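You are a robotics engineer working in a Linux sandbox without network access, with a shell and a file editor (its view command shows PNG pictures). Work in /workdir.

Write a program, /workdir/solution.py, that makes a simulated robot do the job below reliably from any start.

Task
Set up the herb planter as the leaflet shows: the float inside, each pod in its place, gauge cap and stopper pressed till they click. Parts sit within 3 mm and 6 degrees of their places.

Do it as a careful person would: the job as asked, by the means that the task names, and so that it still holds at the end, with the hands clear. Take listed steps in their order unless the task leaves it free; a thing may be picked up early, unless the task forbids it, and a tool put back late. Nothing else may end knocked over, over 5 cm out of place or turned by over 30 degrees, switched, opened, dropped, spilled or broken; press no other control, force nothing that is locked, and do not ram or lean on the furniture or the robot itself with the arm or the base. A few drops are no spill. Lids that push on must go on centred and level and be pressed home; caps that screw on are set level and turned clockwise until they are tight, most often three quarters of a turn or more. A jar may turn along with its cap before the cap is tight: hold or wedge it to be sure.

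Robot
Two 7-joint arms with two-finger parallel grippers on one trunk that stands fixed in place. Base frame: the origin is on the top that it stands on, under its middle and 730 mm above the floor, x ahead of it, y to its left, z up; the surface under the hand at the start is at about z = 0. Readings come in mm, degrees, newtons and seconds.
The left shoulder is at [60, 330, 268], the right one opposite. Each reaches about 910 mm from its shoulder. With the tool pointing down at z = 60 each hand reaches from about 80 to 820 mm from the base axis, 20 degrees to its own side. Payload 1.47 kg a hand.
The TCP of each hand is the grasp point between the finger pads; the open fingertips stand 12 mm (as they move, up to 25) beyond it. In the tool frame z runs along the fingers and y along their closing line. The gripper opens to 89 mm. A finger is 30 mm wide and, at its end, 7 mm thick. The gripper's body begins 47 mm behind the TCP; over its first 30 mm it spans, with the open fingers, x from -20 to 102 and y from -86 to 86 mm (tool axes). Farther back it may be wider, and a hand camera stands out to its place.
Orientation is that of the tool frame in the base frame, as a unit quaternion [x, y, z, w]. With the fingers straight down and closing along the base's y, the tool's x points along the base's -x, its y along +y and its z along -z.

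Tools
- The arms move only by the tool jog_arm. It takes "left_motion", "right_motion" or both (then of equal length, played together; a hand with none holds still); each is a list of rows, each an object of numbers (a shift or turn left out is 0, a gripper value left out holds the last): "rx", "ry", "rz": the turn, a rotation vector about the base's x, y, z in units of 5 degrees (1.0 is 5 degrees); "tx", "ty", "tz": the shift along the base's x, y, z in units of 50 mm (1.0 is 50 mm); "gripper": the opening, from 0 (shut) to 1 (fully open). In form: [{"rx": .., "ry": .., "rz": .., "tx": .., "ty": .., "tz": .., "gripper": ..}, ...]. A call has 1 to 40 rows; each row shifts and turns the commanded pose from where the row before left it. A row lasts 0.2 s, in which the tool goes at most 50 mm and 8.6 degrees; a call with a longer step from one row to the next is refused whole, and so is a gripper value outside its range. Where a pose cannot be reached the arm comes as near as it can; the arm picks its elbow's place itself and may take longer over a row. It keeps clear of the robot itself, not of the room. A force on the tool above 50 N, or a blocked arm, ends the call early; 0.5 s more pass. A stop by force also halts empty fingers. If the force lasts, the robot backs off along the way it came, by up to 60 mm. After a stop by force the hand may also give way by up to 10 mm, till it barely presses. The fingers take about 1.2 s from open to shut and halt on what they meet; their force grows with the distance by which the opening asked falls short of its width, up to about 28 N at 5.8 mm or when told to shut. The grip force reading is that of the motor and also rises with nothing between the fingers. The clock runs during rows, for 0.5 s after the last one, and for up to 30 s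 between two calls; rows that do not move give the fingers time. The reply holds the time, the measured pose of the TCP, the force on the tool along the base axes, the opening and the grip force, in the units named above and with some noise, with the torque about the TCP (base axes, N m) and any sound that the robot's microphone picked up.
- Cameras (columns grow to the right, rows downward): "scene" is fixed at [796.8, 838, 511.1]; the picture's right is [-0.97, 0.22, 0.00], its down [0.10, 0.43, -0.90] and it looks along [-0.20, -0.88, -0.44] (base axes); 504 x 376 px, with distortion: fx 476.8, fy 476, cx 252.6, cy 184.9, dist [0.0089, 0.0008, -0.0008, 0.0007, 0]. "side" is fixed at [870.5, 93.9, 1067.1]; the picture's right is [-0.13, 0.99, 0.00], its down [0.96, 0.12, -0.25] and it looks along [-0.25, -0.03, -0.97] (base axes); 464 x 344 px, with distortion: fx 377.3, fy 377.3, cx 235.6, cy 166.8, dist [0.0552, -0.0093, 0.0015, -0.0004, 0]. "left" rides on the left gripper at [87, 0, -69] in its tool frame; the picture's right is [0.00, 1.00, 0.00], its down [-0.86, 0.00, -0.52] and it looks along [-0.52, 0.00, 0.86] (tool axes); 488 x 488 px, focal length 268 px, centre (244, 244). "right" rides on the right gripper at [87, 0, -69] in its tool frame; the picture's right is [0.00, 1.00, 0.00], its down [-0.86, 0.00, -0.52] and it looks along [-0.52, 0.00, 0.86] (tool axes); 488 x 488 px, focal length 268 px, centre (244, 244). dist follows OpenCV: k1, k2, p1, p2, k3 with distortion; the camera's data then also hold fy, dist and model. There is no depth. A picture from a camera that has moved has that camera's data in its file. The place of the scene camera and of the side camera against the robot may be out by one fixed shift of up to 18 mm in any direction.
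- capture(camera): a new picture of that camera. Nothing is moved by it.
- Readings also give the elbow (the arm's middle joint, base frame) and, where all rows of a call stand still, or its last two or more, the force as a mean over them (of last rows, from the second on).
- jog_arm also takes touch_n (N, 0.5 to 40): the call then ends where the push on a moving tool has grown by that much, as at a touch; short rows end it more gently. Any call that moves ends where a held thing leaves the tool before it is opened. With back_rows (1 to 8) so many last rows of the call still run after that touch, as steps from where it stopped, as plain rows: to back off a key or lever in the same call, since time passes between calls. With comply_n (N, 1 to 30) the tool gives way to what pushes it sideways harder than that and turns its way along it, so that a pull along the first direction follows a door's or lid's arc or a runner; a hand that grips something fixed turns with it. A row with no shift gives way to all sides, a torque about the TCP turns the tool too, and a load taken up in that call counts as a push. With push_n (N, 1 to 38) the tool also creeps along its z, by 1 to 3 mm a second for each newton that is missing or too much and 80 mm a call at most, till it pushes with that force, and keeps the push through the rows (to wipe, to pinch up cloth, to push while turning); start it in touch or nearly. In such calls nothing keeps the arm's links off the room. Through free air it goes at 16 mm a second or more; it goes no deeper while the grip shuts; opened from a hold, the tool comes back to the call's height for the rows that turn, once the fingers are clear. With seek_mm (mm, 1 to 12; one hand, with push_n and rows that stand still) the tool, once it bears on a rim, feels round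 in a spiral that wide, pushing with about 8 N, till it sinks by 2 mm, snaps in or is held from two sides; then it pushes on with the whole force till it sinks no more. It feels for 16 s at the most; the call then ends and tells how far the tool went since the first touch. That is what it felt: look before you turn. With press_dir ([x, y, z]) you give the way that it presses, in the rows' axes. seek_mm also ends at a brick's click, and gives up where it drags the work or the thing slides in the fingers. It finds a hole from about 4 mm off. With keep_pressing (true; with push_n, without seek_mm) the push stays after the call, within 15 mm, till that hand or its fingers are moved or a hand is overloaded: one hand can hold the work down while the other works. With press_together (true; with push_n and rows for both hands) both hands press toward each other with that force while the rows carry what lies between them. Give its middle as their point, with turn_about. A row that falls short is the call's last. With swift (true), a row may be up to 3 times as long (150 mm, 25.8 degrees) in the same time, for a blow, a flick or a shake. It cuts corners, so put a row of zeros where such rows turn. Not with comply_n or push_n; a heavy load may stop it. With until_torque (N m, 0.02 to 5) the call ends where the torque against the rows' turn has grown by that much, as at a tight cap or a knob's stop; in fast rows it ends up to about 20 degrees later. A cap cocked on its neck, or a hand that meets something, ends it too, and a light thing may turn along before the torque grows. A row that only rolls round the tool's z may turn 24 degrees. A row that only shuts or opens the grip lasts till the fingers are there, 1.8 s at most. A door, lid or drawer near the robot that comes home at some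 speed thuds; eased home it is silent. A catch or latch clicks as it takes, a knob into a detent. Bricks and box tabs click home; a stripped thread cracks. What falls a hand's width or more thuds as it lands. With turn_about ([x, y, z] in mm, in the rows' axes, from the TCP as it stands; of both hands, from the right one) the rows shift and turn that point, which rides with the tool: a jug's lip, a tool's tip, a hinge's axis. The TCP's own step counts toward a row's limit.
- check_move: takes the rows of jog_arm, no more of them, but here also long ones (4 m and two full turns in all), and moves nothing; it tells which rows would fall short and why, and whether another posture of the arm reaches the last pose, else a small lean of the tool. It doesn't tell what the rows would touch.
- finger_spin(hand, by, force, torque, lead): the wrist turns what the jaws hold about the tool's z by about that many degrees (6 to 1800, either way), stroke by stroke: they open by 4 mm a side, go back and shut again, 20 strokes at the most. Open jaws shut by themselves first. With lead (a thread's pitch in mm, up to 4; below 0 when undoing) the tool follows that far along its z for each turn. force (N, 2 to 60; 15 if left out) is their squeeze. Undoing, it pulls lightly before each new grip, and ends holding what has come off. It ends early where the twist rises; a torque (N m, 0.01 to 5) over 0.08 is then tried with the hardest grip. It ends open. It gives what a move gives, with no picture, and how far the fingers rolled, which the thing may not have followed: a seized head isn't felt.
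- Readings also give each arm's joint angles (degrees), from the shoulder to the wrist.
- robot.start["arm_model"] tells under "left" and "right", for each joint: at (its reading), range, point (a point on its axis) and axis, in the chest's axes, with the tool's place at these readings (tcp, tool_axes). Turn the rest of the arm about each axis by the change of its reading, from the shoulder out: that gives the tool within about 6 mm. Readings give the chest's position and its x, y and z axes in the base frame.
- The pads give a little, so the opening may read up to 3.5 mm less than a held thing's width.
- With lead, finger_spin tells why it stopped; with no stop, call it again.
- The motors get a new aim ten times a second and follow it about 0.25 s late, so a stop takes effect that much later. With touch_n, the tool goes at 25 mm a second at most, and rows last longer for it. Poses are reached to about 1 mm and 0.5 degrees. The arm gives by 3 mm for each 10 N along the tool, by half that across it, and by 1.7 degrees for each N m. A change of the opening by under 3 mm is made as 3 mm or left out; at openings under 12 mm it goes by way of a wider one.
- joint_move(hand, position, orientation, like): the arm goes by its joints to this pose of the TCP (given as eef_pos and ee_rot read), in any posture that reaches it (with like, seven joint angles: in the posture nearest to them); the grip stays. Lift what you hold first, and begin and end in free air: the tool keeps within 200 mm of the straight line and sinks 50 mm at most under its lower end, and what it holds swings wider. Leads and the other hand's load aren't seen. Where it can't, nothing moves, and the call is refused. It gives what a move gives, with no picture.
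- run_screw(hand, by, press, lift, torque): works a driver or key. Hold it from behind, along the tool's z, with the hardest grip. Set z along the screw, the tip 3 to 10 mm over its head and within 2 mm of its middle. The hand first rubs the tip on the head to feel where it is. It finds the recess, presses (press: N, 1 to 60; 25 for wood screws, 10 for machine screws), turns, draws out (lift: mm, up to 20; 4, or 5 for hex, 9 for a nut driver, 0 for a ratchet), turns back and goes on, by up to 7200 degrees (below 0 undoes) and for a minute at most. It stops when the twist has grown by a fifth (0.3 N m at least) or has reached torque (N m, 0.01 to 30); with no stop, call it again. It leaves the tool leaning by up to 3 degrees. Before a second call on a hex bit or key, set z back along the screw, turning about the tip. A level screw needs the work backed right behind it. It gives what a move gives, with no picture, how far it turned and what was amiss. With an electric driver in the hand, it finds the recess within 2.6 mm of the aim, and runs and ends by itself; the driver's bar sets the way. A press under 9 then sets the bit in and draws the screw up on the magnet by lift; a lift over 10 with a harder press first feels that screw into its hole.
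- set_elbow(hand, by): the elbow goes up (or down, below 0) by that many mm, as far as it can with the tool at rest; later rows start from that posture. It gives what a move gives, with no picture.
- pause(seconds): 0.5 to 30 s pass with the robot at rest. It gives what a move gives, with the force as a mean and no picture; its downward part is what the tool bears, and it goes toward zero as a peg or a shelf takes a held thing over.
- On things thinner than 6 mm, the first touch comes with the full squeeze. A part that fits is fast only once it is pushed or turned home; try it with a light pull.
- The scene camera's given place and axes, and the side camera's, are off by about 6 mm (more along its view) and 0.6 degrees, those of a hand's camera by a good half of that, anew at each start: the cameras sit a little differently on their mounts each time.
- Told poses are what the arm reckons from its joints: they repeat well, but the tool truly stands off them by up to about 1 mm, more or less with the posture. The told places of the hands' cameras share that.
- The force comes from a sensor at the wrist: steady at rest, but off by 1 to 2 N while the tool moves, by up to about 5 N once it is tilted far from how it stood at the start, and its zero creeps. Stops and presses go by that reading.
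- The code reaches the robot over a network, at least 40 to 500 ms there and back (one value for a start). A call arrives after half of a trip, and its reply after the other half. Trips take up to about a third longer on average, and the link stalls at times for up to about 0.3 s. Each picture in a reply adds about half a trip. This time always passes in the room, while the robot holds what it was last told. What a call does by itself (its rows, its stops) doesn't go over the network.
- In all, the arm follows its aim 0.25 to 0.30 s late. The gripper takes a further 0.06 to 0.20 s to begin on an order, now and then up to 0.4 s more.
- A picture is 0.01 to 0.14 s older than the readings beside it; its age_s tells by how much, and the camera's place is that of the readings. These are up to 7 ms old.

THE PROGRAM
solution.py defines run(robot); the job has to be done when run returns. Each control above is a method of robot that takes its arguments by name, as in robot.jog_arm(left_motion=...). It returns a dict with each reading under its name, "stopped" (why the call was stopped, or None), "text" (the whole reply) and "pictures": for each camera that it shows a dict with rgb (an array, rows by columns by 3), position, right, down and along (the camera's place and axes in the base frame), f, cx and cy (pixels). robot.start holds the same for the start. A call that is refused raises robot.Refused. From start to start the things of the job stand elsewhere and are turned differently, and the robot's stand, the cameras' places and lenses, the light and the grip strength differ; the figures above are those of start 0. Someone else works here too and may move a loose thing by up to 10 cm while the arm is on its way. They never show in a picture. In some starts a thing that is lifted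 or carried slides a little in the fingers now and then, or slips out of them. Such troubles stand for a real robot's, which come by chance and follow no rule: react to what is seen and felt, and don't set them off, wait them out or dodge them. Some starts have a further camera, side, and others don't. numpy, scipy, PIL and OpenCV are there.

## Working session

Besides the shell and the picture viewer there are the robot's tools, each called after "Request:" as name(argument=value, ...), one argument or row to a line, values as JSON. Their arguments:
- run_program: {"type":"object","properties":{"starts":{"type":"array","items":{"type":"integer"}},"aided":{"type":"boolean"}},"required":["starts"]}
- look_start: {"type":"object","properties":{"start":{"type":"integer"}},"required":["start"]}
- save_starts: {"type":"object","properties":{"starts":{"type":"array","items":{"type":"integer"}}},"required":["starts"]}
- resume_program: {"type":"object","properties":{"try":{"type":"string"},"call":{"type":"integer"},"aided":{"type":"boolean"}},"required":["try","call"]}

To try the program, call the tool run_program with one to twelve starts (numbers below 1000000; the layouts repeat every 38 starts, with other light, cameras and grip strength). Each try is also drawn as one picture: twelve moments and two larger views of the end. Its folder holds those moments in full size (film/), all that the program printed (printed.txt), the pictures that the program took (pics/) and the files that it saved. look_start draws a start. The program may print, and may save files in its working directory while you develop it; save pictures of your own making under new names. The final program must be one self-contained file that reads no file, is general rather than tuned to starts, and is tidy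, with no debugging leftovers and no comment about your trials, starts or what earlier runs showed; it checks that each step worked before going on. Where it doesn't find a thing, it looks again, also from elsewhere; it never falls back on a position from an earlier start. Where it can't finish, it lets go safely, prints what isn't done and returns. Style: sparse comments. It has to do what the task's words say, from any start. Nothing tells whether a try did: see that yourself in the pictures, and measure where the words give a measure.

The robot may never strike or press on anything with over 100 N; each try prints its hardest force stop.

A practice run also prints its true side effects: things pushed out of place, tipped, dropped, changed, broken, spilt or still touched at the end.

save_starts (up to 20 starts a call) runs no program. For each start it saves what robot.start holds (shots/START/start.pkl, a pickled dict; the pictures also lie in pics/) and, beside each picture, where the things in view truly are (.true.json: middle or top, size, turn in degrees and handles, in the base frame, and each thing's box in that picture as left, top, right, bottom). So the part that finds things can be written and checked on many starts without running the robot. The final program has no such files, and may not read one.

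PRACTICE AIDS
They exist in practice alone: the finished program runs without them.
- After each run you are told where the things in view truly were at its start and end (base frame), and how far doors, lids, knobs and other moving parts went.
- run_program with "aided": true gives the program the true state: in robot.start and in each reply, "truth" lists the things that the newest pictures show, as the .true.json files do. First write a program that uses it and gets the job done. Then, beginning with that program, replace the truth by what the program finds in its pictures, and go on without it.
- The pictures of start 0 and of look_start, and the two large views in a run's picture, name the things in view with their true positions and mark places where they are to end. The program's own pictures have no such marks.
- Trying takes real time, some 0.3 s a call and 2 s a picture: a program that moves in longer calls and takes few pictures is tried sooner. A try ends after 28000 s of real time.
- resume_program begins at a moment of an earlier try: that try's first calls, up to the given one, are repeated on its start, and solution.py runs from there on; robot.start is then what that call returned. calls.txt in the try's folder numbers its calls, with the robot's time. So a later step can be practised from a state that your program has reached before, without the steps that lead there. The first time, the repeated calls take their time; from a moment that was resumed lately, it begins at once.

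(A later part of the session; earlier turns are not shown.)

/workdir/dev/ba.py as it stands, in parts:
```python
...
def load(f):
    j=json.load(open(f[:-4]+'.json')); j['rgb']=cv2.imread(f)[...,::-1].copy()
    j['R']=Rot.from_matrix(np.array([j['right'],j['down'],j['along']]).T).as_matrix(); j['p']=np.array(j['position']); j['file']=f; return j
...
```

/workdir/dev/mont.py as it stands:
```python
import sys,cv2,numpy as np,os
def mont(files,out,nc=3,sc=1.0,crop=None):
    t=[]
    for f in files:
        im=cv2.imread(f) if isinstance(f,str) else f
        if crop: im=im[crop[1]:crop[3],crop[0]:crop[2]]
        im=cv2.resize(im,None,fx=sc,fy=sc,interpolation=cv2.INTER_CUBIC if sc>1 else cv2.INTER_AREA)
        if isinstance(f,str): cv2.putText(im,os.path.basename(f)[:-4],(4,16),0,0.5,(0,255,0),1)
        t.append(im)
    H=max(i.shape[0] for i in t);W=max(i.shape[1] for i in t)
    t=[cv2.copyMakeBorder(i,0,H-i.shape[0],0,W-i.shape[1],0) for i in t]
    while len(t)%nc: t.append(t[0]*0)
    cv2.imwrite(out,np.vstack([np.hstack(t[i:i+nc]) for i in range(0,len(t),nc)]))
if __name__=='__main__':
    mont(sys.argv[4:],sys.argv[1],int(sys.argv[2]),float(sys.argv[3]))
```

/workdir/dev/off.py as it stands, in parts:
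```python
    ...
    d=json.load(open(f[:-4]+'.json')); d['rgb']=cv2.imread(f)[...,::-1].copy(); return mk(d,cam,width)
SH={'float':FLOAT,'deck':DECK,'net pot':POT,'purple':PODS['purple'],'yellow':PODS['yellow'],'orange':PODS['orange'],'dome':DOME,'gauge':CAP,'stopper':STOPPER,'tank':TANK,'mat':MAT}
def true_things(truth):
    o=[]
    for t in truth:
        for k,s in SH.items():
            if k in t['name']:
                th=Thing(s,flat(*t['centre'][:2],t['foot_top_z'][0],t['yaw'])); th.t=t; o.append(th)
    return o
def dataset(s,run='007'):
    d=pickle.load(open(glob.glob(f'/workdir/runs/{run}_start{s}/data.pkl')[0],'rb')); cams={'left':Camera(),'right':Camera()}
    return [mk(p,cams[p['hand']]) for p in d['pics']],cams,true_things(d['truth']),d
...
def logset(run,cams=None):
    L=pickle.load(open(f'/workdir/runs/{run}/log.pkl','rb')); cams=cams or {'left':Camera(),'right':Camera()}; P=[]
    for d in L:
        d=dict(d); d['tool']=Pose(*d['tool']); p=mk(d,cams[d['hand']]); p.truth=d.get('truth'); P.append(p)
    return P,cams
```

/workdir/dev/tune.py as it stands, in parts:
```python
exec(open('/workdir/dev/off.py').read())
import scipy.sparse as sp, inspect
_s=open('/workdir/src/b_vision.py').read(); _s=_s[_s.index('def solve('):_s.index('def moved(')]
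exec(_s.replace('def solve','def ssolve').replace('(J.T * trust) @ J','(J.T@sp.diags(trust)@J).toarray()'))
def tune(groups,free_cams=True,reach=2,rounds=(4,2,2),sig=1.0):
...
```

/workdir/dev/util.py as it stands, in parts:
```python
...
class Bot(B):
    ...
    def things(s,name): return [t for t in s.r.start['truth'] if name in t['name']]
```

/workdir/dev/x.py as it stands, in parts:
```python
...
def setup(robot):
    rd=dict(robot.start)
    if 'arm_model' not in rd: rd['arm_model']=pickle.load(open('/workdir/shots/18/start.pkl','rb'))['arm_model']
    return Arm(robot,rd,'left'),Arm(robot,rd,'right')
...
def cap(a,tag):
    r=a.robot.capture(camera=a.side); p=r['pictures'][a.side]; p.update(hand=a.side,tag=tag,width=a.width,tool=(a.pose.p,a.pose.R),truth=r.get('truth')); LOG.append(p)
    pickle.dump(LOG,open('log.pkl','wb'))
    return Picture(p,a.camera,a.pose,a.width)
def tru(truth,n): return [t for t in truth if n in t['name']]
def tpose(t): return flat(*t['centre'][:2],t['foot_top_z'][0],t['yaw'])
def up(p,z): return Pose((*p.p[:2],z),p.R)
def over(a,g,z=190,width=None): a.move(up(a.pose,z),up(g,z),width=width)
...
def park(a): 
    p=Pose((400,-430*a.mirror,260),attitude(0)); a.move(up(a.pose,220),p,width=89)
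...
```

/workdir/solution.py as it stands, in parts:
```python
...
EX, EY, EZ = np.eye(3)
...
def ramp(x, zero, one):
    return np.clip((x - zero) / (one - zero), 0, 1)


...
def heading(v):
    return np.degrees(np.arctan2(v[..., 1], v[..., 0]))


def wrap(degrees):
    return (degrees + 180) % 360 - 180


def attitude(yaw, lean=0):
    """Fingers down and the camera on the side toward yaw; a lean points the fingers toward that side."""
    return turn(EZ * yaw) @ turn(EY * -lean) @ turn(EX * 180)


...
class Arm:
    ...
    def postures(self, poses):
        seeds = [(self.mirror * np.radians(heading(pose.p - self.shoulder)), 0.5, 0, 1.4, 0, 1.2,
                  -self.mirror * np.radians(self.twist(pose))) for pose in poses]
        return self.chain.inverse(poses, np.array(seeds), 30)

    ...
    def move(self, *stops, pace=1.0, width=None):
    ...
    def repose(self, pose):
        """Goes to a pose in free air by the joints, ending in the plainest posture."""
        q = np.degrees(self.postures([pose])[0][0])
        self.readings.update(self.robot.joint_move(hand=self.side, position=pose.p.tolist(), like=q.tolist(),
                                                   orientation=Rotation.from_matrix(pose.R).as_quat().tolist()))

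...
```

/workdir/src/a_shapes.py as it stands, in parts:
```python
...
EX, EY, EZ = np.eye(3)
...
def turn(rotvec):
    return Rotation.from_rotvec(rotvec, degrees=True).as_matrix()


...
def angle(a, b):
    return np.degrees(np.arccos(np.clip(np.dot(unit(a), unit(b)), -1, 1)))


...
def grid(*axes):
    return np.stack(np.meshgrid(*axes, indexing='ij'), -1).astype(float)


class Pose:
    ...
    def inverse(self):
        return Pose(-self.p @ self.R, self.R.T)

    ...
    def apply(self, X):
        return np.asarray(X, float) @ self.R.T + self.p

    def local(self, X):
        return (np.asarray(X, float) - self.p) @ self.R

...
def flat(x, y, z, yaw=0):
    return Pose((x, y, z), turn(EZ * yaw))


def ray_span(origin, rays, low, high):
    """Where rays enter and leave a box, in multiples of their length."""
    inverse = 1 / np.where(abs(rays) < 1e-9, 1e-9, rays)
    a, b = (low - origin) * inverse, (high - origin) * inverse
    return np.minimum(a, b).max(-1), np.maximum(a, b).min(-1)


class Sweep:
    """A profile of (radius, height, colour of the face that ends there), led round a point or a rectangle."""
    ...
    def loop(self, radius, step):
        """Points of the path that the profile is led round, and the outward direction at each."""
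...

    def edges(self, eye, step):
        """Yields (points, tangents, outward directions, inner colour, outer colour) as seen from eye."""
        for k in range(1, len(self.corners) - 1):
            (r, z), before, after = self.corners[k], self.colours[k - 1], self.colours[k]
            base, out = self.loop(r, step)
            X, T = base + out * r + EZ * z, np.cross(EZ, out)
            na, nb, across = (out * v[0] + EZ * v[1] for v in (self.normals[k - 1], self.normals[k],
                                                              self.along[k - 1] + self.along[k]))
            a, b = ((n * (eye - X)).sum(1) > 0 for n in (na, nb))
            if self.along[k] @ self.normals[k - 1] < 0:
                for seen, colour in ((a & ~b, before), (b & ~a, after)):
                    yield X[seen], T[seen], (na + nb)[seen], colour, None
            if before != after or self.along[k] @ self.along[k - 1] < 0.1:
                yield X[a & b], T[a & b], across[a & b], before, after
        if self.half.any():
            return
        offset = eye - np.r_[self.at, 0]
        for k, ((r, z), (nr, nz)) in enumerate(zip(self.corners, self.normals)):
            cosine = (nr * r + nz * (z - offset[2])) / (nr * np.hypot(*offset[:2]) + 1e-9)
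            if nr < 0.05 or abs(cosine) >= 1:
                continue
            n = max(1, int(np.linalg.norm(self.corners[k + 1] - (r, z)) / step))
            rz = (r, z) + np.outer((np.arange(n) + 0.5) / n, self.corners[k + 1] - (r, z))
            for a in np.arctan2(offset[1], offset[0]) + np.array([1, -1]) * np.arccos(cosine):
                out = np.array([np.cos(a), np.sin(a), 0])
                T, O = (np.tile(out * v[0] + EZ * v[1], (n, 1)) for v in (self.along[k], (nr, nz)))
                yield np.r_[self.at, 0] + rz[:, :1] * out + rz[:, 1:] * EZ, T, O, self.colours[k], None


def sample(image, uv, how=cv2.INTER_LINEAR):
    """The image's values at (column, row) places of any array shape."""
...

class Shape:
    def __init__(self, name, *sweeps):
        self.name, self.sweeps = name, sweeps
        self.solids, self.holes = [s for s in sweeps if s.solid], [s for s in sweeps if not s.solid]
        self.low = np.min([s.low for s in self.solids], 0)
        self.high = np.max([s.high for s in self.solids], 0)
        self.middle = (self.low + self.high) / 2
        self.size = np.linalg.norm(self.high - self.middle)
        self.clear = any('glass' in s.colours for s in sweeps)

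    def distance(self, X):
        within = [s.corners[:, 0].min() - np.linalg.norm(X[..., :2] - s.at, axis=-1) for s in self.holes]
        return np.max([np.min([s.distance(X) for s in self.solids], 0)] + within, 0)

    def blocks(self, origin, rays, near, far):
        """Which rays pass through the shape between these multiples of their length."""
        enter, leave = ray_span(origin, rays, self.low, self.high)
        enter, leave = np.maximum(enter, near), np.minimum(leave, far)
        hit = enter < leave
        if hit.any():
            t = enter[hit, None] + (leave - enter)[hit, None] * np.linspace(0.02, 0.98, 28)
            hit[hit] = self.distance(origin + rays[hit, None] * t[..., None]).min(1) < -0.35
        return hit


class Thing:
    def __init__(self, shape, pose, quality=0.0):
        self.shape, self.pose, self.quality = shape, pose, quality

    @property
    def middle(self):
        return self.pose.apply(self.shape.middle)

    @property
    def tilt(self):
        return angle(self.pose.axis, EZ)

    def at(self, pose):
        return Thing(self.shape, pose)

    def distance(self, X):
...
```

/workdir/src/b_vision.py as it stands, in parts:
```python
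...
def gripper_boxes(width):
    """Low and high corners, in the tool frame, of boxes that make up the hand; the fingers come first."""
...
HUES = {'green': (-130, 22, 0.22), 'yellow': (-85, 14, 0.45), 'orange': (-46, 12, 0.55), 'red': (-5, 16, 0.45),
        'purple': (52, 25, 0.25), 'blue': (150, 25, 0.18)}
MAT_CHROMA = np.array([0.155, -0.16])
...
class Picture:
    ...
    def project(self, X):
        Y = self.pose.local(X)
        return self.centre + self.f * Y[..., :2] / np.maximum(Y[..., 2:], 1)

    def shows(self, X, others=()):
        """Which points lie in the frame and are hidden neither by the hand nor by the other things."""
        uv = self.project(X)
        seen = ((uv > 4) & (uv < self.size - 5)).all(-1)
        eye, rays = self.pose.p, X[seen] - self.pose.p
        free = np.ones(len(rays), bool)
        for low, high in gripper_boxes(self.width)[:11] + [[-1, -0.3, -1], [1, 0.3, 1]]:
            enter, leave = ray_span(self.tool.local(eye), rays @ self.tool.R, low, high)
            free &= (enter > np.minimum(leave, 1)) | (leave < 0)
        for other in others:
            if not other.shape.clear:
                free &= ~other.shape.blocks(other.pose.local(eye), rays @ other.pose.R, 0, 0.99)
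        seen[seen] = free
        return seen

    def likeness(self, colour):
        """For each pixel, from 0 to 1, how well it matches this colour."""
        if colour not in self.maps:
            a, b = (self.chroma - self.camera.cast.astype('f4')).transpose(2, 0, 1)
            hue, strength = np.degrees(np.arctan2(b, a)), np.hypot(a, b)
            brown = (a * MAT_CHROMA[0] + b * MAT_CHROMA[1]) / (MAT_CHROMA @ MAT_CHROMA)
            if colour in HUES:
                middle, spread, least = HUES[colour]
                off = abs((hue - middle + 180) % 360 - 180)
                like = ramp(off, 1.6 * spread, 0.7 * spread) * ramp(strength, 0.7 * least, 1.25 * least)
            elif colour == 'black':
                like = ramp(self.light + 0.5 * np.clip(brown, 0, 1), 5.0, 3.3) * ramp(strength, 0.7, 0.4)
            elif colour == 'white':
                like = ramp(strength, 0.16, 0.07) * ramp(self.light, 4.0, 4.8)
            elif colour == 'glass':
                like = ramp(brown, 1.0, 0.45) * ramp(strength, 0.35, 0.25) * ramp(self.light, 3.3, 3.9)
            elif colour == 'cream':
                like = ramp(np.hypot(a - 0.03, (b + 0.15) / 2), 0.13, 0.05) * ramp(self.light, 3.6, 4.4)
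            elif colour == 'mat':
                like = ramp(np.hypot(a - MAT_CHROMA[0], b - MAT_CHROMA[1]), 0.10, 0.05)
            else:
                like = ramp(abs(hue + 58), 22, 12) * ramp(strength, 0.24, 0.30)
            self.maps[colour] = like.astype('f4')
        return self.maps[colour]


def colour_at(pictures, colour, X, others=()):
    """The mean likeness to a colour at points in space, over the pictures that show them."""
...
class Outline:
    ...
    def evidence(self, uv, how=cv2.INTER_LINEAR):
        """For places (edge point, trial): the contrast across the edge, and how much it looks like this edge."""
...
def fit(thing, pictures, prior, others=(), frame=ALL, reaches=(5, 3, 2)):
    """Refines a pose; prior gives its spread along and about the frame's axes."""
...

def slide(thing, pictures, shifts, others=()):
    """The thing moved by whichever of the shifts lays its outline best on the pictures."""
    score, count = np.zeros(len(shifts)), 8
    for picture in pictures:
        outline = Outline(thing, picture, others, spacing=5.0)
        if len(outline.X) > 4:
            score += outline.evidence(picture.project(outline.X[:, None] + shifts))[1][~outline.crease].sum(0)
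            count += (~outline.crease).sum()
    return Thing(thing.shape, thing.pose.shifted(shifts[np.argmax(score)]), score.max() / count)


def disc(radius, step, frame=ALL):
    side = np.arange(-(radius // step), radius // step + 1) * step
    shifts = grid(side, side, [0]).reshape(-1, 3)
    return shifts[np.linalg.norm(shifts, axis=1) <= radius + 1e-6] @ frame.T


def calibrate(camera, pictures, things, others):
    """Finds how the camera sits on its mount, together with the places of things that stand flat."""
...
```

```bash
cd /workdir; python - <<'EOF'
s=open('src/a_shapes.py').read()
a=s.index("class Shape:"); 
s=s[:a]+'''class Shape:
    def __init__(self, name, *sweeps):
        self.name, self.sweeps = name, sweeps
        self.solids, self.holes = [s for s in sweeps if s.solid], [s for s in sweeps if not s.solid]
        self.low = np.min([s.low for s in self.solids], 0)
        self.high = np.max([s.high for s in self.solids], 0)
        self.middle = (self.low + self.high) / 2
        self.size = np.linalg.norm(self.high - self.middle)
        self.clear = any('glass' in s.colours for s in sweeps)
        self.cloud = np.vstack([s.surface(6) for s in self.solids])

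    def distance(self, X):
        within = [s.corners[:, 0].min() - np.linalg.norm(X[..., :2] - s.at, axis=-1) for s in self.holes]
        return np.max([np.min([s.distance(X) for s in self.solids], 0)] + within, 0)

    def blocks(self, origin, rays, near, far):
        """Which rays pass through the shape between these multiples of their length."""
        enter, leave = ray_span(origin, rays, self.low, self.high)
        enter, leave = np.maximum(enter, near), np.minimum(leave, far)
        hit = enter < leave
        if hit.any():
            t = enter[hit, None] + (leave - enter)[hit, None] * np.linspace(0.02, 0.98, 28)
            hit[hit] = self.distance(origin + rays[hit, None] * t[..., None]).min(1) < -0.35
        return hit


class Part(Shape):
    """A small round part.

    mark: the colour, height and radius of the patch that it is found by.
    tilts: the angles at which it can rest.
    hold: for setting it in, the fingertips' height on it, its width there and the hand's greatest lean.
    pinch: for turning it over, the height at which it is taken and its width there.
    """

    def __init__(self, name, *sweeps, mark, tilts, hold, pinch):
        super().__init__(name, *sweeps)
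        self.mark, self.tilts, self.hold, self.pinch = mark, tilts, hold, pinch


class Thing:
    def __init__(self, shape, pose, quality=0.0):
        self.shape, self.pose, self.quality = shape, pose, quality

    @property
    def middle(self):
        return self.pose.apply(self.shape.middle)

    @property
    def tilt(self):
        return angle(self.pose.axis, EZ)

    @property
    def cloud(self):
        return self.pose.apply(self.shape.cloud)

    def at(self, pose):
        return Thing(self.shape, pose)

    def distance(self, X):
        return self.shape.distance(self.pose.local(X))


# ---------------------------------------------------------------- the kit

GAUGE_AT, FILLER_AT, WELLS_AT, RACK_AT = (-108, 22), (-108, -20), ((-52, 0), (18, 0), (88, 0)), (295, 105)
MAT_TOP, RACK_TOP, TANK_FLOOR, TANK_TOP, DECK_LIP, DECK_TOP = 8, 24, 5, 60, 8, 12


def hole(at, radius):
    return Sweep((radius + 3, DECK_TOP), (radius, DECK_TOP, 'green'), (radius, DECK_TOP - 0.3, 'green'),
                 (radius + 3, DECK_TOP - 0.3), at=at, solid=False)


def pod(name, colour):
    return Part(name, Sweep((0, 0), (10.5, 0, 'black'), (11.8, 2, 'black'), (16, 39.7, 'black'), (16.4, 39.8, 'black'),
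                            (16.5, 63.3, colour), (0, 63.3, colour)),
                Sweep((0, 63), (1.5, 63), (1.5, 72), (12, 74), (12, 78), (0, 78)),
                mark=(colour, 52, 15), tilts=(0, 84), hold=(54, 33, 12), pinch=(51, 33))


MAT = Shape('mat', Sweep((0, 0), (15, 0), (15, MAT_TOP, 'mat'), (0, MAT_TOP, 'mat'), half=(405, 150)))
RACK = Shape('rack', Sweep((0, 0), (1, 0), (1, RACK_TOP, 'wood'), (0, RACK_TOP, 'wood'), at=RACK_AT, half=(89, 24)))
LEAFLET = Shape('leaflet', Sweep((0, -4), (1, -4), (1, 0), (0, 0, 'white'), at=(0, 148), half=(209, 147)))
TANK = Shape('tank', Sweep((0, 0), (6, 0), (7.9, 3.3), (7.9, TANK_TOP, 'white'), (4.2, TANK_TOP, 'white'),
                           (4.2, TANK_FLOOR), (0, TANK_FLOOR), half=(127, 42)))
RING = Shape('ring', Sweep((16.3, 5), (16.3, 15), (13.5, 14, 'white'), (13.5, 5, 'white'), at=GAUGE_AT))
DECK = Shape('deck', Sweep((0, 8), (1, 8), (1, 0), (3.2, 0), (3.2, 8), (8.15, 11.6), (8.2, DECK_TOP, 'green'),
                           (0, DECK_TOP, 'green'), half=(127, 42)),
             Sweep((9, DECK_TOP), (9, 19.5), (5.4, 20, 'green'), (5.4, DECK_TOP, 'black'), at=GAUGE_AT),
             hole(FILLER_AT, 11.5), *[hole(at, 21.4) for at in WELLS_AT])
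FLOAT = Part('float', Sweep((0, 0), (10.5, 0, 'cream'), (11.9, 1.6, 'cream'), (12, 28.3, 'cream'), (10, 30.3, 'cream'),
                            (2.7, 30.4, 'cream'), (2.85, 77, 'red'), (1.9, 79.4, 'red'), (0, 80, 'red')),
             mark=('cream', 16, 12), tilts=(0, 90), hold=(60, 6, 25), pinch=(22, 24))
CAP = Part('gauge cap', Sweep((0, 0), (13.1, 0.3, 'glass'), (13, 30.4, 'glass'), (13, 32, 'red'), (11.3, 33.8, 'red'),
                              (0, 34, 'red')),
           mark=('red', 32, 8), tilts=(0, 90, 180), hold=(14, 26, 25), pinch=(22, 26))
STOPPER = Part('stopper', Sweep((0, 0), (10, 0, 'blue'), (11.3, 1.3, 'blue'), (11.3, 5.5, 'blue'), (14.7, 5.5, 'blue'),
                                (14.7, 19.3, 'blue'), (13.2, 21, 'blue'), (0, 21, 'blue')),
               mark=('blue', 13, 13), tilts=(0, 90, 180), hold=(8.5, 30, 16), pinch=(13, 30))
POT = Part('net pot', Sweep((0, 0), (15.3, 0, 'black'), (21.2, 42, 'black'), (27.1, 44.5, 'black'), (27, 44.9, 'black'),
                            (21.5, 45.5, 'black'), (20.4, 55, 'black'), (18.2, 55, 'black'), (13.5, 4), (0, 4)),
           mark=('black', 38, 21), tilts=(0, 75, 180), hold=(47, 42, 8), pinch=(44, 54))
DOME = Part('dome', Sweep((23, 0), (25.5, 0, 'glass'), (25.1, 4, 'glass'), (25.4, 36, 'glass'), (22.7, 43, 'glass'),
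                          (18, 46.8, 'glass'), (9.4, 50.2, 'glass'), (0, 51, 'glass')),
            mark=('glass', 26, 22), tilts=(0, 90, 180), hold=(14, 50, 25), pinch=(24, 50))
PODS = [pod('basil pod', 'purple'), pod('mint pod', 'yellow'), pod('thyme pod', 'orange')]
'''
s=s.replace('''    def edges(self, eye, step):''','''    def surface(self, step):
        points = [grid(*[np.arange(-h, h + 1, 2 * step) for h in self.half], [self.corners[-1, 1]]).reshape(-1, 3)
                  [:None if self.half.any() else 0] + np.r_[self.at, 0]]
        for a, b in zip(self.corners, self.corners[1:]):
            for r, z in np.linspace(a, b, int(np.linalg.norm(b - a) / step) + 1, endpoint=False):
                base, out = self.loop(r, step / 2 if self.half.any() else step)
                points.append(base + out * r + EZ * z)
        return np.vstack(points)

    def edges(self, eye, step):''')
open('src/a_shapes.py','w').write(s)

s=open('src/b_vision.py').read()
a=s.index("    def shows(self"); b=s.index("    def likeness(self")
s=s[:a]+'''    def hand_depth(self):
        """At half the resolution, how far along its view the camera sees its own hand."""
        if self.maps.get('mount') is not self.camera.mount:
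            lens = self.tool.inverse @ self.pose
            uv = grid(np.arange(self.size[1] // 2, self.size[1], 2), np.arange(0, self.size[0], 2))[..., ::-1]
            rays = np.dstack([(uv - self.centre) / self.f, np.ones(uv.shape[:2])]) @ lens.R.T
            depth = np.full(self.size[::-1] // 2, 1e6, 'f4')
            lower = depth[len(depth) - len(rays):]
            for low, high in gripper_boxes(self.width)[:11] + [[-1, -0.3, -1], [1, 0.3, 1]]:
                enter, leave = ray_span(lens.p, rays, low, high)
                lower[:] = np.where((enter < leave) & (leave > 0), np.minimum(lower, enter), lower)
            depth[int(0.88 * len(depth)):] = 0
            self.maps.update(mount=self.camera.mount, hand=depth)
        return self.maps['hand']

    def shows(self, X, others=()):
        """Which points lie in the frame and are hidden neither by the hand nor by the other things."""
        uv, eye = self.project(X), self.pose.p
        seen = ((uv > 4) & (uv < self.size - 5)).all(-1)
        rays = X[seen] - eye
        free = rays @ self.pose.axis < sample(self.hand_depth(), uv[seen] / 2, cv2.INTER_NEAREST)
        for other in others:
            if not other.shape.clear:
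                free &= ~other.shape.blocks(other.pose.local(eye), rays @ other.pose.R, 0, 0.99)
        seen[seen] = free
        return seen

'''+s[b:]
open('src/b_vision.py','w').write(s)
s=open('dev/off.py').read()
s=s.replace("PODS['purple']","PODS[0]").replace("PODS['yellow']","PODS[1]").replace("PODS['orange']","PODS[2]")
open('dev/off.py','w').write(s)
EOF
cat > tmp/l1.py <<'EOF'
exec(open('dev/off.py').read())
print([(s.name,len(s.cloud)) for s in (MAT,RACK,LEAFLET,TANK,DECK,FLOAT,CAP,STOPPER,POT,DOME,PODS[0])])
M=pickle.load(open('tmp/mounts.pkl','rb')); I=[]
for s in (5,11):
    P,cams,T,d=dataset(s)
    for h,c in cams.items(): c.mount=Pose(*M[s][h])
    t=[t for t in d['truth'] if 'leaflet' in t['name']][0]; print(t,[(t['name'],t['tilt'],t['foot_top_z']) for t in d['truth'] if t['tilt']])
    S=[p for p in P if p.tag=='survey']
    pose=flat(*t['centre'][:2],0,t['yaw'])@Pose((0,-96,0),turn(EX*63))
    for p in (S[2],S[8]):
        im=p.rgb[...,::-1].copy(); c=p.project(pose.apply([(-210,0,0),(210,0,0),(210,297,0),(-210,297,0)])); cv2.polylines(im,[c.astype('i4')],True,(0,0,255)); im[::2,::2][p.hand_depth()<1e5]=(255,0,0); I.append(im)
mont(I,'tmp/a.png',4)
EOF
python tmp/l1.py
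```

```text
[('mat', 4888), ('rack', 663), ('leaflet', 1613), ('tank', 3268), ('deck', 1556), ('float', 192), ('gauge cap', 140), ('stopper', 124), ('net pot', 488), ('dome', 328), ('basil pod', 304)]
{'name': 'herb planter leaflet', 'centre': [229.0, -22.0, 133.0], 'size': [420.0, 193.0, 265.0], 'yaw': 103.0, 'tilt': 0, 'foot_top_z': [0.0, 265.0]} [('yellow mint pod', 83, [-8.0, 40.0]), ('gauge cap', 90, [8.0, 34.0])]
{'name': 'herb planter leaflet', 'centre': [229.0, -158.0, 133.0], 'size': [420.0, 193.0, 265.0], 'yaw': 91.0, 'tilt': 0, 'foot_top_z': [0.0, 265.0]} [('yellow mint pod', 83, [-8.0, 40.0]), ('gauge cap', 90, [8.0, 34.0])]
```

View /workdir/tmp/a.png

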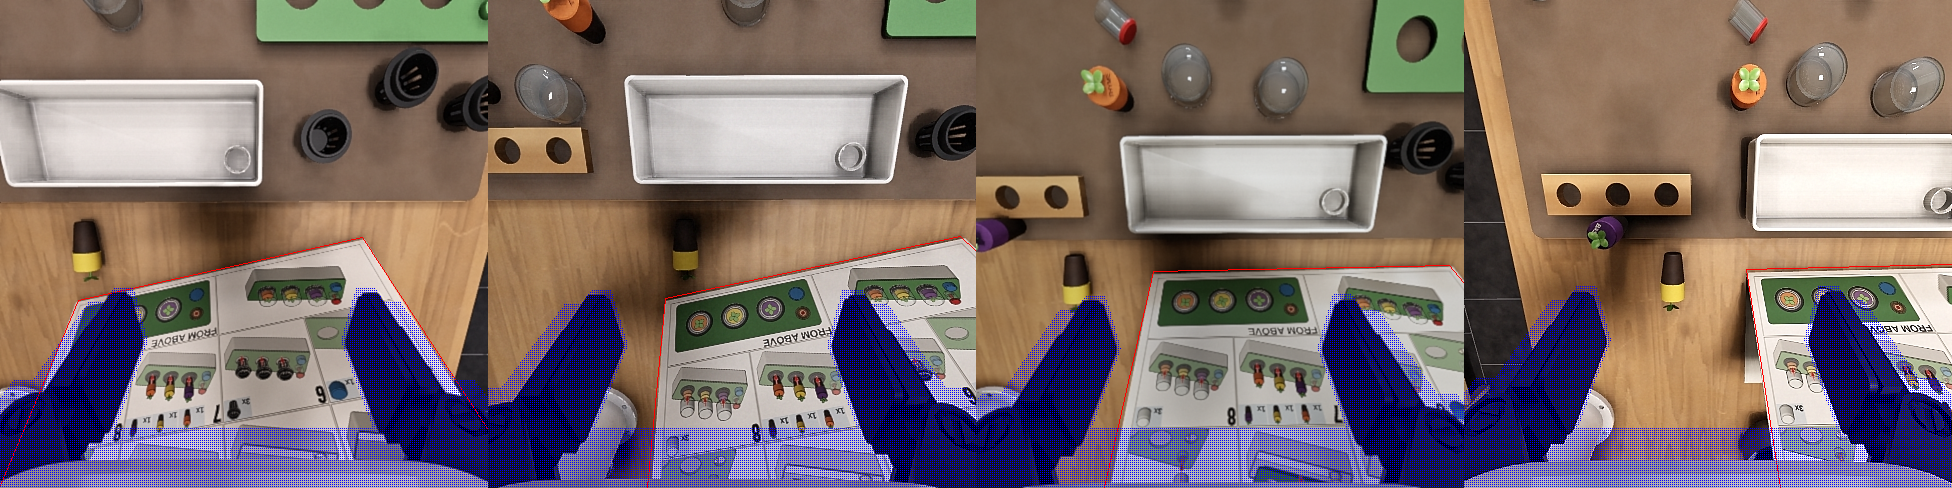

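```bash
cd /workdir; cat > tmp/l2.py <<'EOF'
exec(open('dev/off.py').read())
M=pickle.load(open('tmp/mounts.pkl','rb')); I=[]
for s,k in ((11,2),(16,8)):
    P,cams,T,d=dataset(s)
    for h,c in cams.items(): c.mount=Pose(*M[s][h])
    t=[t for t in d['truth'] if 'leaflet' in t['name']][0]
    S=[p for p in P if p.tag=='survey']
    pose=flat(*t['centre'][:2],0,t['yaw'])@Pose((0,-96,0),turn(EX*63))
    th=fit(Thing(LEAFLET,pose),S,[5,5,.3,.5,.01,1],frame=flat(0,0,0,t['yaw']).R); print(th.quality,(flat(*t['centre'][:2],0,t['yaw']).inverse@th.pose).p,th.tilt)
    X=grid(np.arange(150,-10,-.5),np.arange(-220,220,.5),[0])[:,:,0][...,[1,0,2]]
    im=sample(S[k].rgb,S[k].project(th.pose.apply(X)))[...,::-1].copy()
    for x in range(-200,201,20): cv2.line(im,(2*(x+220),290),(2*(x+220),320),(0,0,255)); cv2.putText(im,str(x),(2*(x+220)-10,315),0,.35,(255,0,0))
    for y in range(0,150,20): cv2.line(im,(860,2*(150-y)),(880,2*(150-y)),(0,0,255)); cv2.putText(im,str(y),(840,2*(150-y)),0,.35,(255,0,0))
    I.append(im)
mont(I,'tmp/a.png',2)
EOF
python tmp/l2.py
```

```text
0.8652422323639283 [  0.85 -94.34   2.09] 61.71704590659892
0.839385719053257 [ -0.22 -96.34   3.24] 60.919833863069776
```

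View /workdir/tmp/a.png

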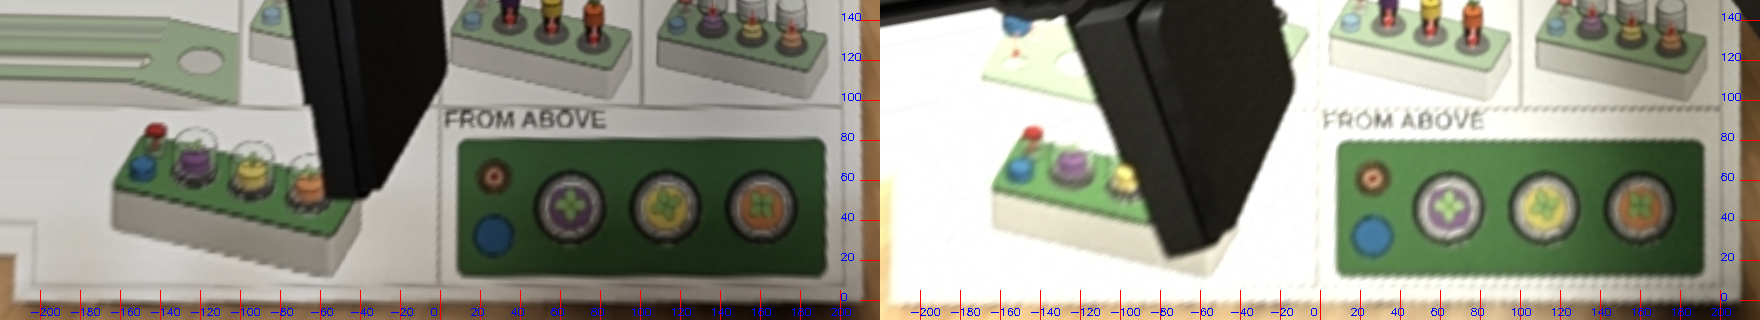

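```bash
cd /workdir; cat > src/d_scene.py <<'EOF'


# ---------------------------------------------------------------- finding things

CELL = 3
AREA = grid(np.arange(220, 821, CELL), np.arange(-600, 601, CELL), [0])[:, :, 0]
FLAT = (8, 8, 0.2, 0.01, 0.01, 4)


def balance(camera, pictures):
    """Takes a camera's colour cast from the mat, which fills much of its pictures."""
    chroma = np.vstack([p.chroma[:280:4, ::4][p.light[:280:4, ::4] > 4] for p in pictures]) - MAT_CHROMA
    for spread in np.geomspace(0.05, 0.02, 20):
        weight = np.exp(-0.5 * ((chroma - camera.cast) ** 2).sum(1) / spread ** 2) + 1e-12
        camera.cast = weight @ chroma / weight.sum()


def find_slab(shape, colour, pictures, foot, cut, top, others=()):
    """Finds a flat thing by its colour at height top and its section at height cut, either way round."""
    like = colour_at(pictures, colour, AREA + EZ * (foot + top), others)[0][::2, ::2].astype('f4')
    side = np.arange(-(shape.size // 6) - 4, shape.size // 6 + 5) * 2 * CELL
    best = (-1,)
    for yaw in range(0, 360, 5):
        distance = shape.distance(flat(0, 0, 0, yaw).local(grid(side, side, [cut])[:, :, 0]))
        inside, around = distance < 0, (distance > 3) & (distance < 22)
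        score = cv2.filter2D(like, -1, inside / inside.sum() - around / around.sum(), borderType=cv2.BORDER_CONSTANT)
        best = max(best, (score.max(), *AREA[::2, ::2].reshape(-1, 3)[score.argmax(), :2], yaw))
    _, x, y, yaw = best
    return [fit(Thing(shape, flat(x, y, foot, yaw + flip)), pictures, FLAT, others, reaches=(12, 7, 4, 2))
            for flip in (0, 180)]


def find_leaflet(pictures):
    page = Pose((0, 0, 2), turn(EX * 62))
    probes = (('white', 1, grid(np.linspace(-200, 200, 9), [6], [0])),
              ('white', 1, grid([-200, -180], [30, 60, 90], [0])),
              ('green', 1, grid([16, 42, 89, 136, 185], [21, 72], [0])),
              ('white', -1, grid(np.linspace(-200, 200, 7), [-16], [0])),
              ('white', -1, grid([-222, 222], [20, 60, 100], [0])))
    places = grid(np.arange(230, 450, 7), np.arange(-300, 301, 10), [0]).reshape(-1, 1, 3)
    best = (-9,)
    for yaw in range(55, 126, 5):
        pose = flat(0, 0, 0, yaw) @ page
        score = sum(sign * colour_at(pictures, colour, places + pose.apply(X.reshape(-1, 3)))[0].mean(1)
                    for colour, sign, X in probes)
        best = max(best, (score.max(), *places[score.argmax(), 0], yaw))
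    return fit(Thing(LEAFLET, flat(*best[1:]) @ page), pictures, FLAT, reaches=(12, 7, 4, 2))


def read_leaflet(leaflet, pictures):
    """The pods in the order, from the gauge's end, of the leaflet's view from above."""
    ring = disc(10, 1.5)
    ring = ring[np.linalg.norm(ring, axis=1) > 6]
    match = np.zeros((3, 3))
    for picture, (k, x) in itertools.product(pictures, enumerate((65, 112.5, 160))):
        X = leaflet.pose.apply(ring + (x, 46, 0))
        chroma = sample(picture.chroma, picture.project(X[picture.shows(X)])) - picture.camera.cast
        hues = np.array([HUES[pod.mark[0]][0] for pod in PODS])
        match[k] += ramp(np.linalg.norm(chroma, axis=1), 0.1, 0.3) @ ramp(
            abs(wrap(heading(chroma)[:, None] - hues)), 30, 10)
    order = max(itertools.permutations(range(3)), key=lambda order: match[range(3), order].sum())
    return [PODS[k] for k in order] if match[range(3), order].min() > 5 else None


def best_views(thing, pictures, others, count):
    """The pictures that show most of a thing, and largest."""
    X = thing.cloud[::7]

    def worth(picture):
        return picture.shows(X, others).mean() ** 2 / np.linalg.norm(picture.pose.p - thing.middle)

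    ranked = sorted(((worth(picture), k) for k, picture in enumerate(pictures)), reverse=True)[:count]
    return [pictures[k] for value, k in ranked if value > 0.4 * ranked[0][0]]


def resting(part, place, ground, tilt, yaw):
    """The part at rest with its mark over a place and its top tipped toward yaw."""
    R = turn(EZ * yaw) @ turn(EY * tilt)
    p = place - R[:, 2] * part.mark[1]
    return Thing(part, Pose((p[0], p[1], ground - (part.cloud @ R[2]).min()), R))


class Scene:
    """What is known of the things on the table."""

    def __init__(self):
        self.mat = self.rack = self.leaflet = self.tank = self.deck = self.pod_order = None
        self.loose, self.fitted = [], []

    @property
    def things(self):
        return [t for t in (self.rack, self.leaflet, self.tank, self.deck, *self.fitted, *self.loose) if t]

    def around(self, thing):
        return [t for t in self.things if t is not thing]

    def ground(self, X):
        """The height of the surface on which something at these places would rest."""
        z = np.zeros(X.shape[:-1])
        for thing, top in ((self.mat, MAT_TOP), (self.rack, RACK_TOP), (self.tank, TANK_FLOOR), (self.deck, DECK_TOP)):
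            if thing:
                Y = thing.pose.local(X)[..., :2]
                z[((Y > thing.shape.low[:2]) & (Y < thing.shape.high[:2])).all(-1)] = thing.pose.p[2] + top
        return z

    def find_mat(self, pictures):
        def wood(mat):
            X = mat.pose.apply(grid(np.linspace(-85, 85, 12), [-20, 20], [RACK_TOP]) + (*RACK_AT, 0))
            return colour_at(pictures, 'wood', X)[0].mean()

        self.mat = max(find_slab(MAT, 'mat', pictures, 0, 4, MAT_TOP), key=wood)
        self.rack = Thing(RACK, self.mat.pose)

    def find_tank(self, pictures):
        def ring(tank):
            return slide(Thing(RING, tank.pose), pictures, disc(4, 1), [tank], creases=True).quality

        self.tank = max(find_slab(TANK, 'white', pictures, MAT_TOP, 2, TANK_TOP, [self.leaflet]), key=ring)

    def find_deck(self, pictures):
        decks = find_slab(DECK, 'green', pictures, MAT_TOP, DECK_TOP - 1, DECK_TOP, [self.leaflet, self.tank])
        self.deck = max(decks, key=lambda deck: deck.quality)

    def settle(self, thing, pictures, others):
        """Fits a part as resting squarely, and also as propped on something; the first is preferred."""
        square = fit(thing, pictures, (4, 4, 0.1, 0.1, 0.1, 10 if 40 < thing.tilt < 140 else 0), others)
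        grounds = self.ground(square.cloud)
        if grounds.min() == grounds.max() and square.quality > SURE:
            return square
        propped = fit(square, pictures, (4, 4, 3, 8, 8, 8), others, reaches=(8, 6, 4, 2))
        return propped if propped.quality > square.quality + 0.06 else square

    def guesses(self, part, pictures, count, others):
        """Resting poses of the part at the places where its colour stands out."""
        colour, _, radius = part.mark
        ground = self.ground(AREA)
        for tilt in part.tilts:
            X = AREA + EZ * (ground + resting(part, EZ * 0, 0, tilt, 0).pose.apply(EZ * part.mark[1])[2])[..., None]
            like = colour_at(pictures, colour, X, [self.leaflet])[0]
            score = np.subtract(*[cv2.GaussianBlur(like, (0, 0), k * radius / CELL) for k in (0.5, 1.2)])
            peaks = np.argwhere((score == cv2.dilate(score, np.ones((9, 9), 'u1'))) & (score > 0.04))
            peaks = [(i, j) for i, j in sorted(peaks, key=lambda ij: -score[tuple(ij)])
                     if all(other.distance(X[i, j]) > radius * 0.6 for other in others)]
            for i, j in peaks[:count]:
                yield [resting(part, X[i, j], ground[i, j], tilt, yaw)
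                       for yaw in (range(0, 360, 20) if 0 < tilt < 180 else [0])]

    def search(self, part, pictures, count):
        """Looks for parts of this kind that aren't known yet, and notes at most count of them."""
        others, found = self.things, []
        for guesses in self.guesses(part, pictures, count + 3, others):
            views = best_views(guesses[0], pictures, others, 4)
            rough = [slide(guess, views[:3], disc(9, 1.5), others) for guess in guesses]
            for guess in sorted(rough, key=lambda t: -t.quality)[:2]:
                if guess.quality > 0.3 * FAIR:
                    found.append(self.settle(guess, views, others))
        for thing in sorted(found, key=lambda t: -t.quality):
            if count and thing.quality > FAIR and all(t.distance(thing.cloud).min() > -5 and
                                                      t.distance(thing.middle) > 5 for t in self.loose):
                self.loose.append(thing)
                count -= 1
        return found
EOF
python - <<'EOF'
s=open('src/d_scene.py').read().replace("FLAT = (8","FAIR, SURE = 0.3, 0.6\nFLAT = (8")
open('src/d_scene.py','w').write(s)
s=open('src/b_vision.py').read()
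s=s.replace("def slide(thing, pictures, shifts, others=()):","def slide(thing, pictures, shifts, others=(), creases=False):")
s=s.replace("""            score += outline.evidence(picture.project(outline.X[:, None] + shifts))[1][~outline.crease].sum(0)
            count += (~outline.crease).sum()
""","""            used = ~outline.crease | creases
            score += outline.evidence(picture.project(outline.X[:, None] + shifts))[1][used].sum(0)
            count += used.sum()
""")
open('src/b_vision.py','w').write(s)
EOF
cat > dev/e6.py <<'EOF'
def run(robot):
    L,R=setup(robot); T=robot.start['truth']; tank=tpose(tru(T,'tank')[0])
    for a in (L,R):
        a.move(up(a.pose,340)); a.repose(Pose((400,-430*a.mirror,340),attitude(0,15)))
    for a in (L,R):
        ys=[-a.mirror*y for y in (440,260,80)]
        for x,y in [(380,y) for y in ys]+[(590,y) for y in ys[::-1]]:
            a.move(Pose((x,y,270),attitude(0,15))); cap(a,'survey')
        park(a)
    for a in (L,R):
        for u,tw,dist in ((0,-80,300),(-110,-40,150),(0,20,290),(110,70,150),(0,140,250)):
            c=tank.apply((u,0,50)); Rr=attitude(heading(c-a.shoulder)+tw*a.mirror,10); p=c-Rr@np.array([-.36,0,.93])*dist-Rr@np.array([87,0,-69.])
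            over(a,Pose(p,Rr),max(p[2],180)); a.move(Pose(p,Rr)); cap(a,'calib')
        for t in T:
            c=np.array(t['centre'])
            if t['size'][0]<100 and (c[1]>0)==(a is L) and (t['tilt'] or np.random.rand()<.4):
                Rr=attitude(heading(c-a.shoulder)+np.random.uniform(-50,50),15 if c[0]>600 else 0); p=Pose(c-Rr[:,2]*20+EZ*100,Rr)
                if a.postures([p])[1][0] and c[0]>400: over(a,p,150,width=t['size'][0]+20); a.move(p); cap(a,'close')
        park(a)
    pickle.dump(T,open('truth.pkl','wb'))
EOF
cat src/[a-c]_*.py dev/x.py dev/e6.py > solution.py
cat > tmp/d1.py <<'EOF'
exec(open('dev/off.py').read())
def err(t,T):
    g=min([x for x in T if x.shape is t.shape],key=lambda x:np.linalg.norm(np.array(x.t['centre'])-t.middle))
    return g,t.middle-np.array(g.t['centre'])
for s in map(int,sys.argv[1:]):
    if s<38: P,cams,T,d=dataset(s); truth=d['truth']
    else:
        run=os.path.basename(glob.glob(f'runs/01[23]_start{s}')[0]); P,cams=logset(run); truth=pickle.load(open(f'runs/{run}/truth.pkl','rb')); T=true_things(truth)
    S=[p for p in P if p.tag=='survey']; C=[p for p in P if p.tag in('survey','calib')]; t0=time.time()
    for h,c in cams.items(): balance(c,[p for p in S if p.hand==h])
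    sc=Scene(); sc.find_mat(S); t1=time.time(); sc.leaflet=find_leaflet(S); t2=time.time(); sc.find_tank(S); sc.find_deck(S); t3=time.time()
    for h,c in cams.items(): calibrate(c,[p for p in C if p.hand==h],[sc.tank,sc.deck],sc.things)
    lt=[t for t in truth if 'leaflet' in t['name']][0]; o=read_leaflet(sc.leaflet,C); t4=time.time()
    print('==',s,'cast',*[c.cast for c in cams.values()],'leaflet %.2f'%sc.leaflet.quality,flat(*lt['centre'][:2],0,lt['yaw']).local(sc.leaflet.pose.p),o and [p.name[:4] for p in o],'times',np.diff([t0,t1,t2,t3,t4]).round(1))
    print('  ',*['%s %.2f %s %.1f'%(t.shape.name,t.quality,err(t,T)[1][:2].round(1),wrap(heading(t.pose.R[:,0])-err(t,T)[0].t['yaw'])) for t in (sc.mat,sc.tank,sc.deck)])
    out=[]
    for part,n in ((STOPPER,1),(PODS[0],1),(PODS[1],1),(PODS[2],1),(FLOAT,1),(POT,3),(CAP,1),(DOME,3)):
        F=sc.search(part,C,n); got=[t for t in sc.loose if t.shape is part]
        wrong=[t.quality for t in F if np.linalg.norm(err(t,T)[1])>12 or abs(t.tilt-err(t,T)[0].t['tilt'])>20]
        out.append('%s[%s|%.2f]'%(part.name[:4],' '.join('%.2f'%t.quality+('' if np.linalg.norm(err(t,T)[1])<2.5 and abs(t.tilt-err(t,T)[0].t['tilt'])<4 else '!%s t%.0f/%.0f'%(err(t,T)[1].round(),t.tilt,err(t,T)[0].t['tilt'])) for t in got)+' MISSING'*(len(got)<n),max(wrong+[0])))
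    print('  ',*out,'%.0fs'%(time.time()-t4))
EOF
python tmp/d1.py 5 8 11 16
```

```text
== 5 cast [0.04 0.01] [ 0.06 -0.  ] leaflet 0.76 [  1.61 -95.71   2.39] ['basi', 'mint', 'thym'] times [1.3 1.4 2.2 4. ]
   mat 0.56 [1.9 2.5] 0.1 tank 0.72 [0.1 0.6] 0.0 deck 0.84 [0. 1.] 0.0
   stop[0.63![1. 1. 2.] t177/0|0.63] basi[0.56|0.11] mint[0.66|0.23] thym[0.59|0.34] floa[0.61|0.26] net [0.60 0.58 0.58|0.39] gaug[0.62|0.20] dome[0.74 0.64 0.61|0.72] 21s
== 8 cast [ 0.02 -0.06] [ 0.02 -0.07] leaflet 0.79 [  0.47 -93.83   2.18] ['basi', 'mint', 'thym'] times [1.2 1.4 2.1 3.9]
   mat 0.44 [0.3 1.7] -0.2 tank 0.61 [0.3 0.1] -0.0 deck 0.88 [ 0.1 -0. ] -0.0
   stop[0.68|0.67] basi[0.63|0.11] mint[0.49|0.21] thym[0.48|0.17] floa[0.69|0.28] net [0.65 0.62 0.61|0.38] gaug[0.46|0.26] dome[0.68 0.67 0.54![ 0.  1. -5.] t8/15|0.68] 21s
== 11 cast [ 0.06 -0.05] [ 0.05 -0.05] leaflet 0.68 [  1.85 -92.9    2.18] ['basi', 'mint', 'thym'] times [1.2 1.4 2.  3.9]
   mat 0.54 [ 0.1 -0.5] -0.1 tank 0.62 [0.3 0.4] 0.0 deck 0.85 [0.3 0.3] -0.0
   stop[0.69|0.64] basi[0.52|0.23] mint[0.61|0.16] thym[0.52|0.19] floa[0.60|0.19] net [0.72 0.61 0.56|0.35] gaug[0.50|0.29] dome[0.70![ -1.  -0. -11.] t179/0 0.69 0.68|0.70] 21s
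== 16 cast [-0.02 -0.04] [-0.01 -0.03] leaflet 0.77 [ -0.15 -95.45   2.18] ['basi', 'mint', 'thym'] times [1.3 1.5 2.1 4. ]
   mat 0.40 [ 0.6 -0.4] 0.0 tank 0.55 [0.3 0.2] -0.1 deck 0.78 [-0.1  0.1] 0.1
   stop[0.55|0.49] basi[0.52|0.22] mint[0.32|0.12] thym[0.52|0.15] floa[0.62|0.15] net [0.52 0.50 0.49|0.37] gaug[0.41|0.13] dome[0.79![  7.  -1. -15.] t165/0 0.68![  1.  -1. -12.] t178/0 MISSING|0.79] 21s
```

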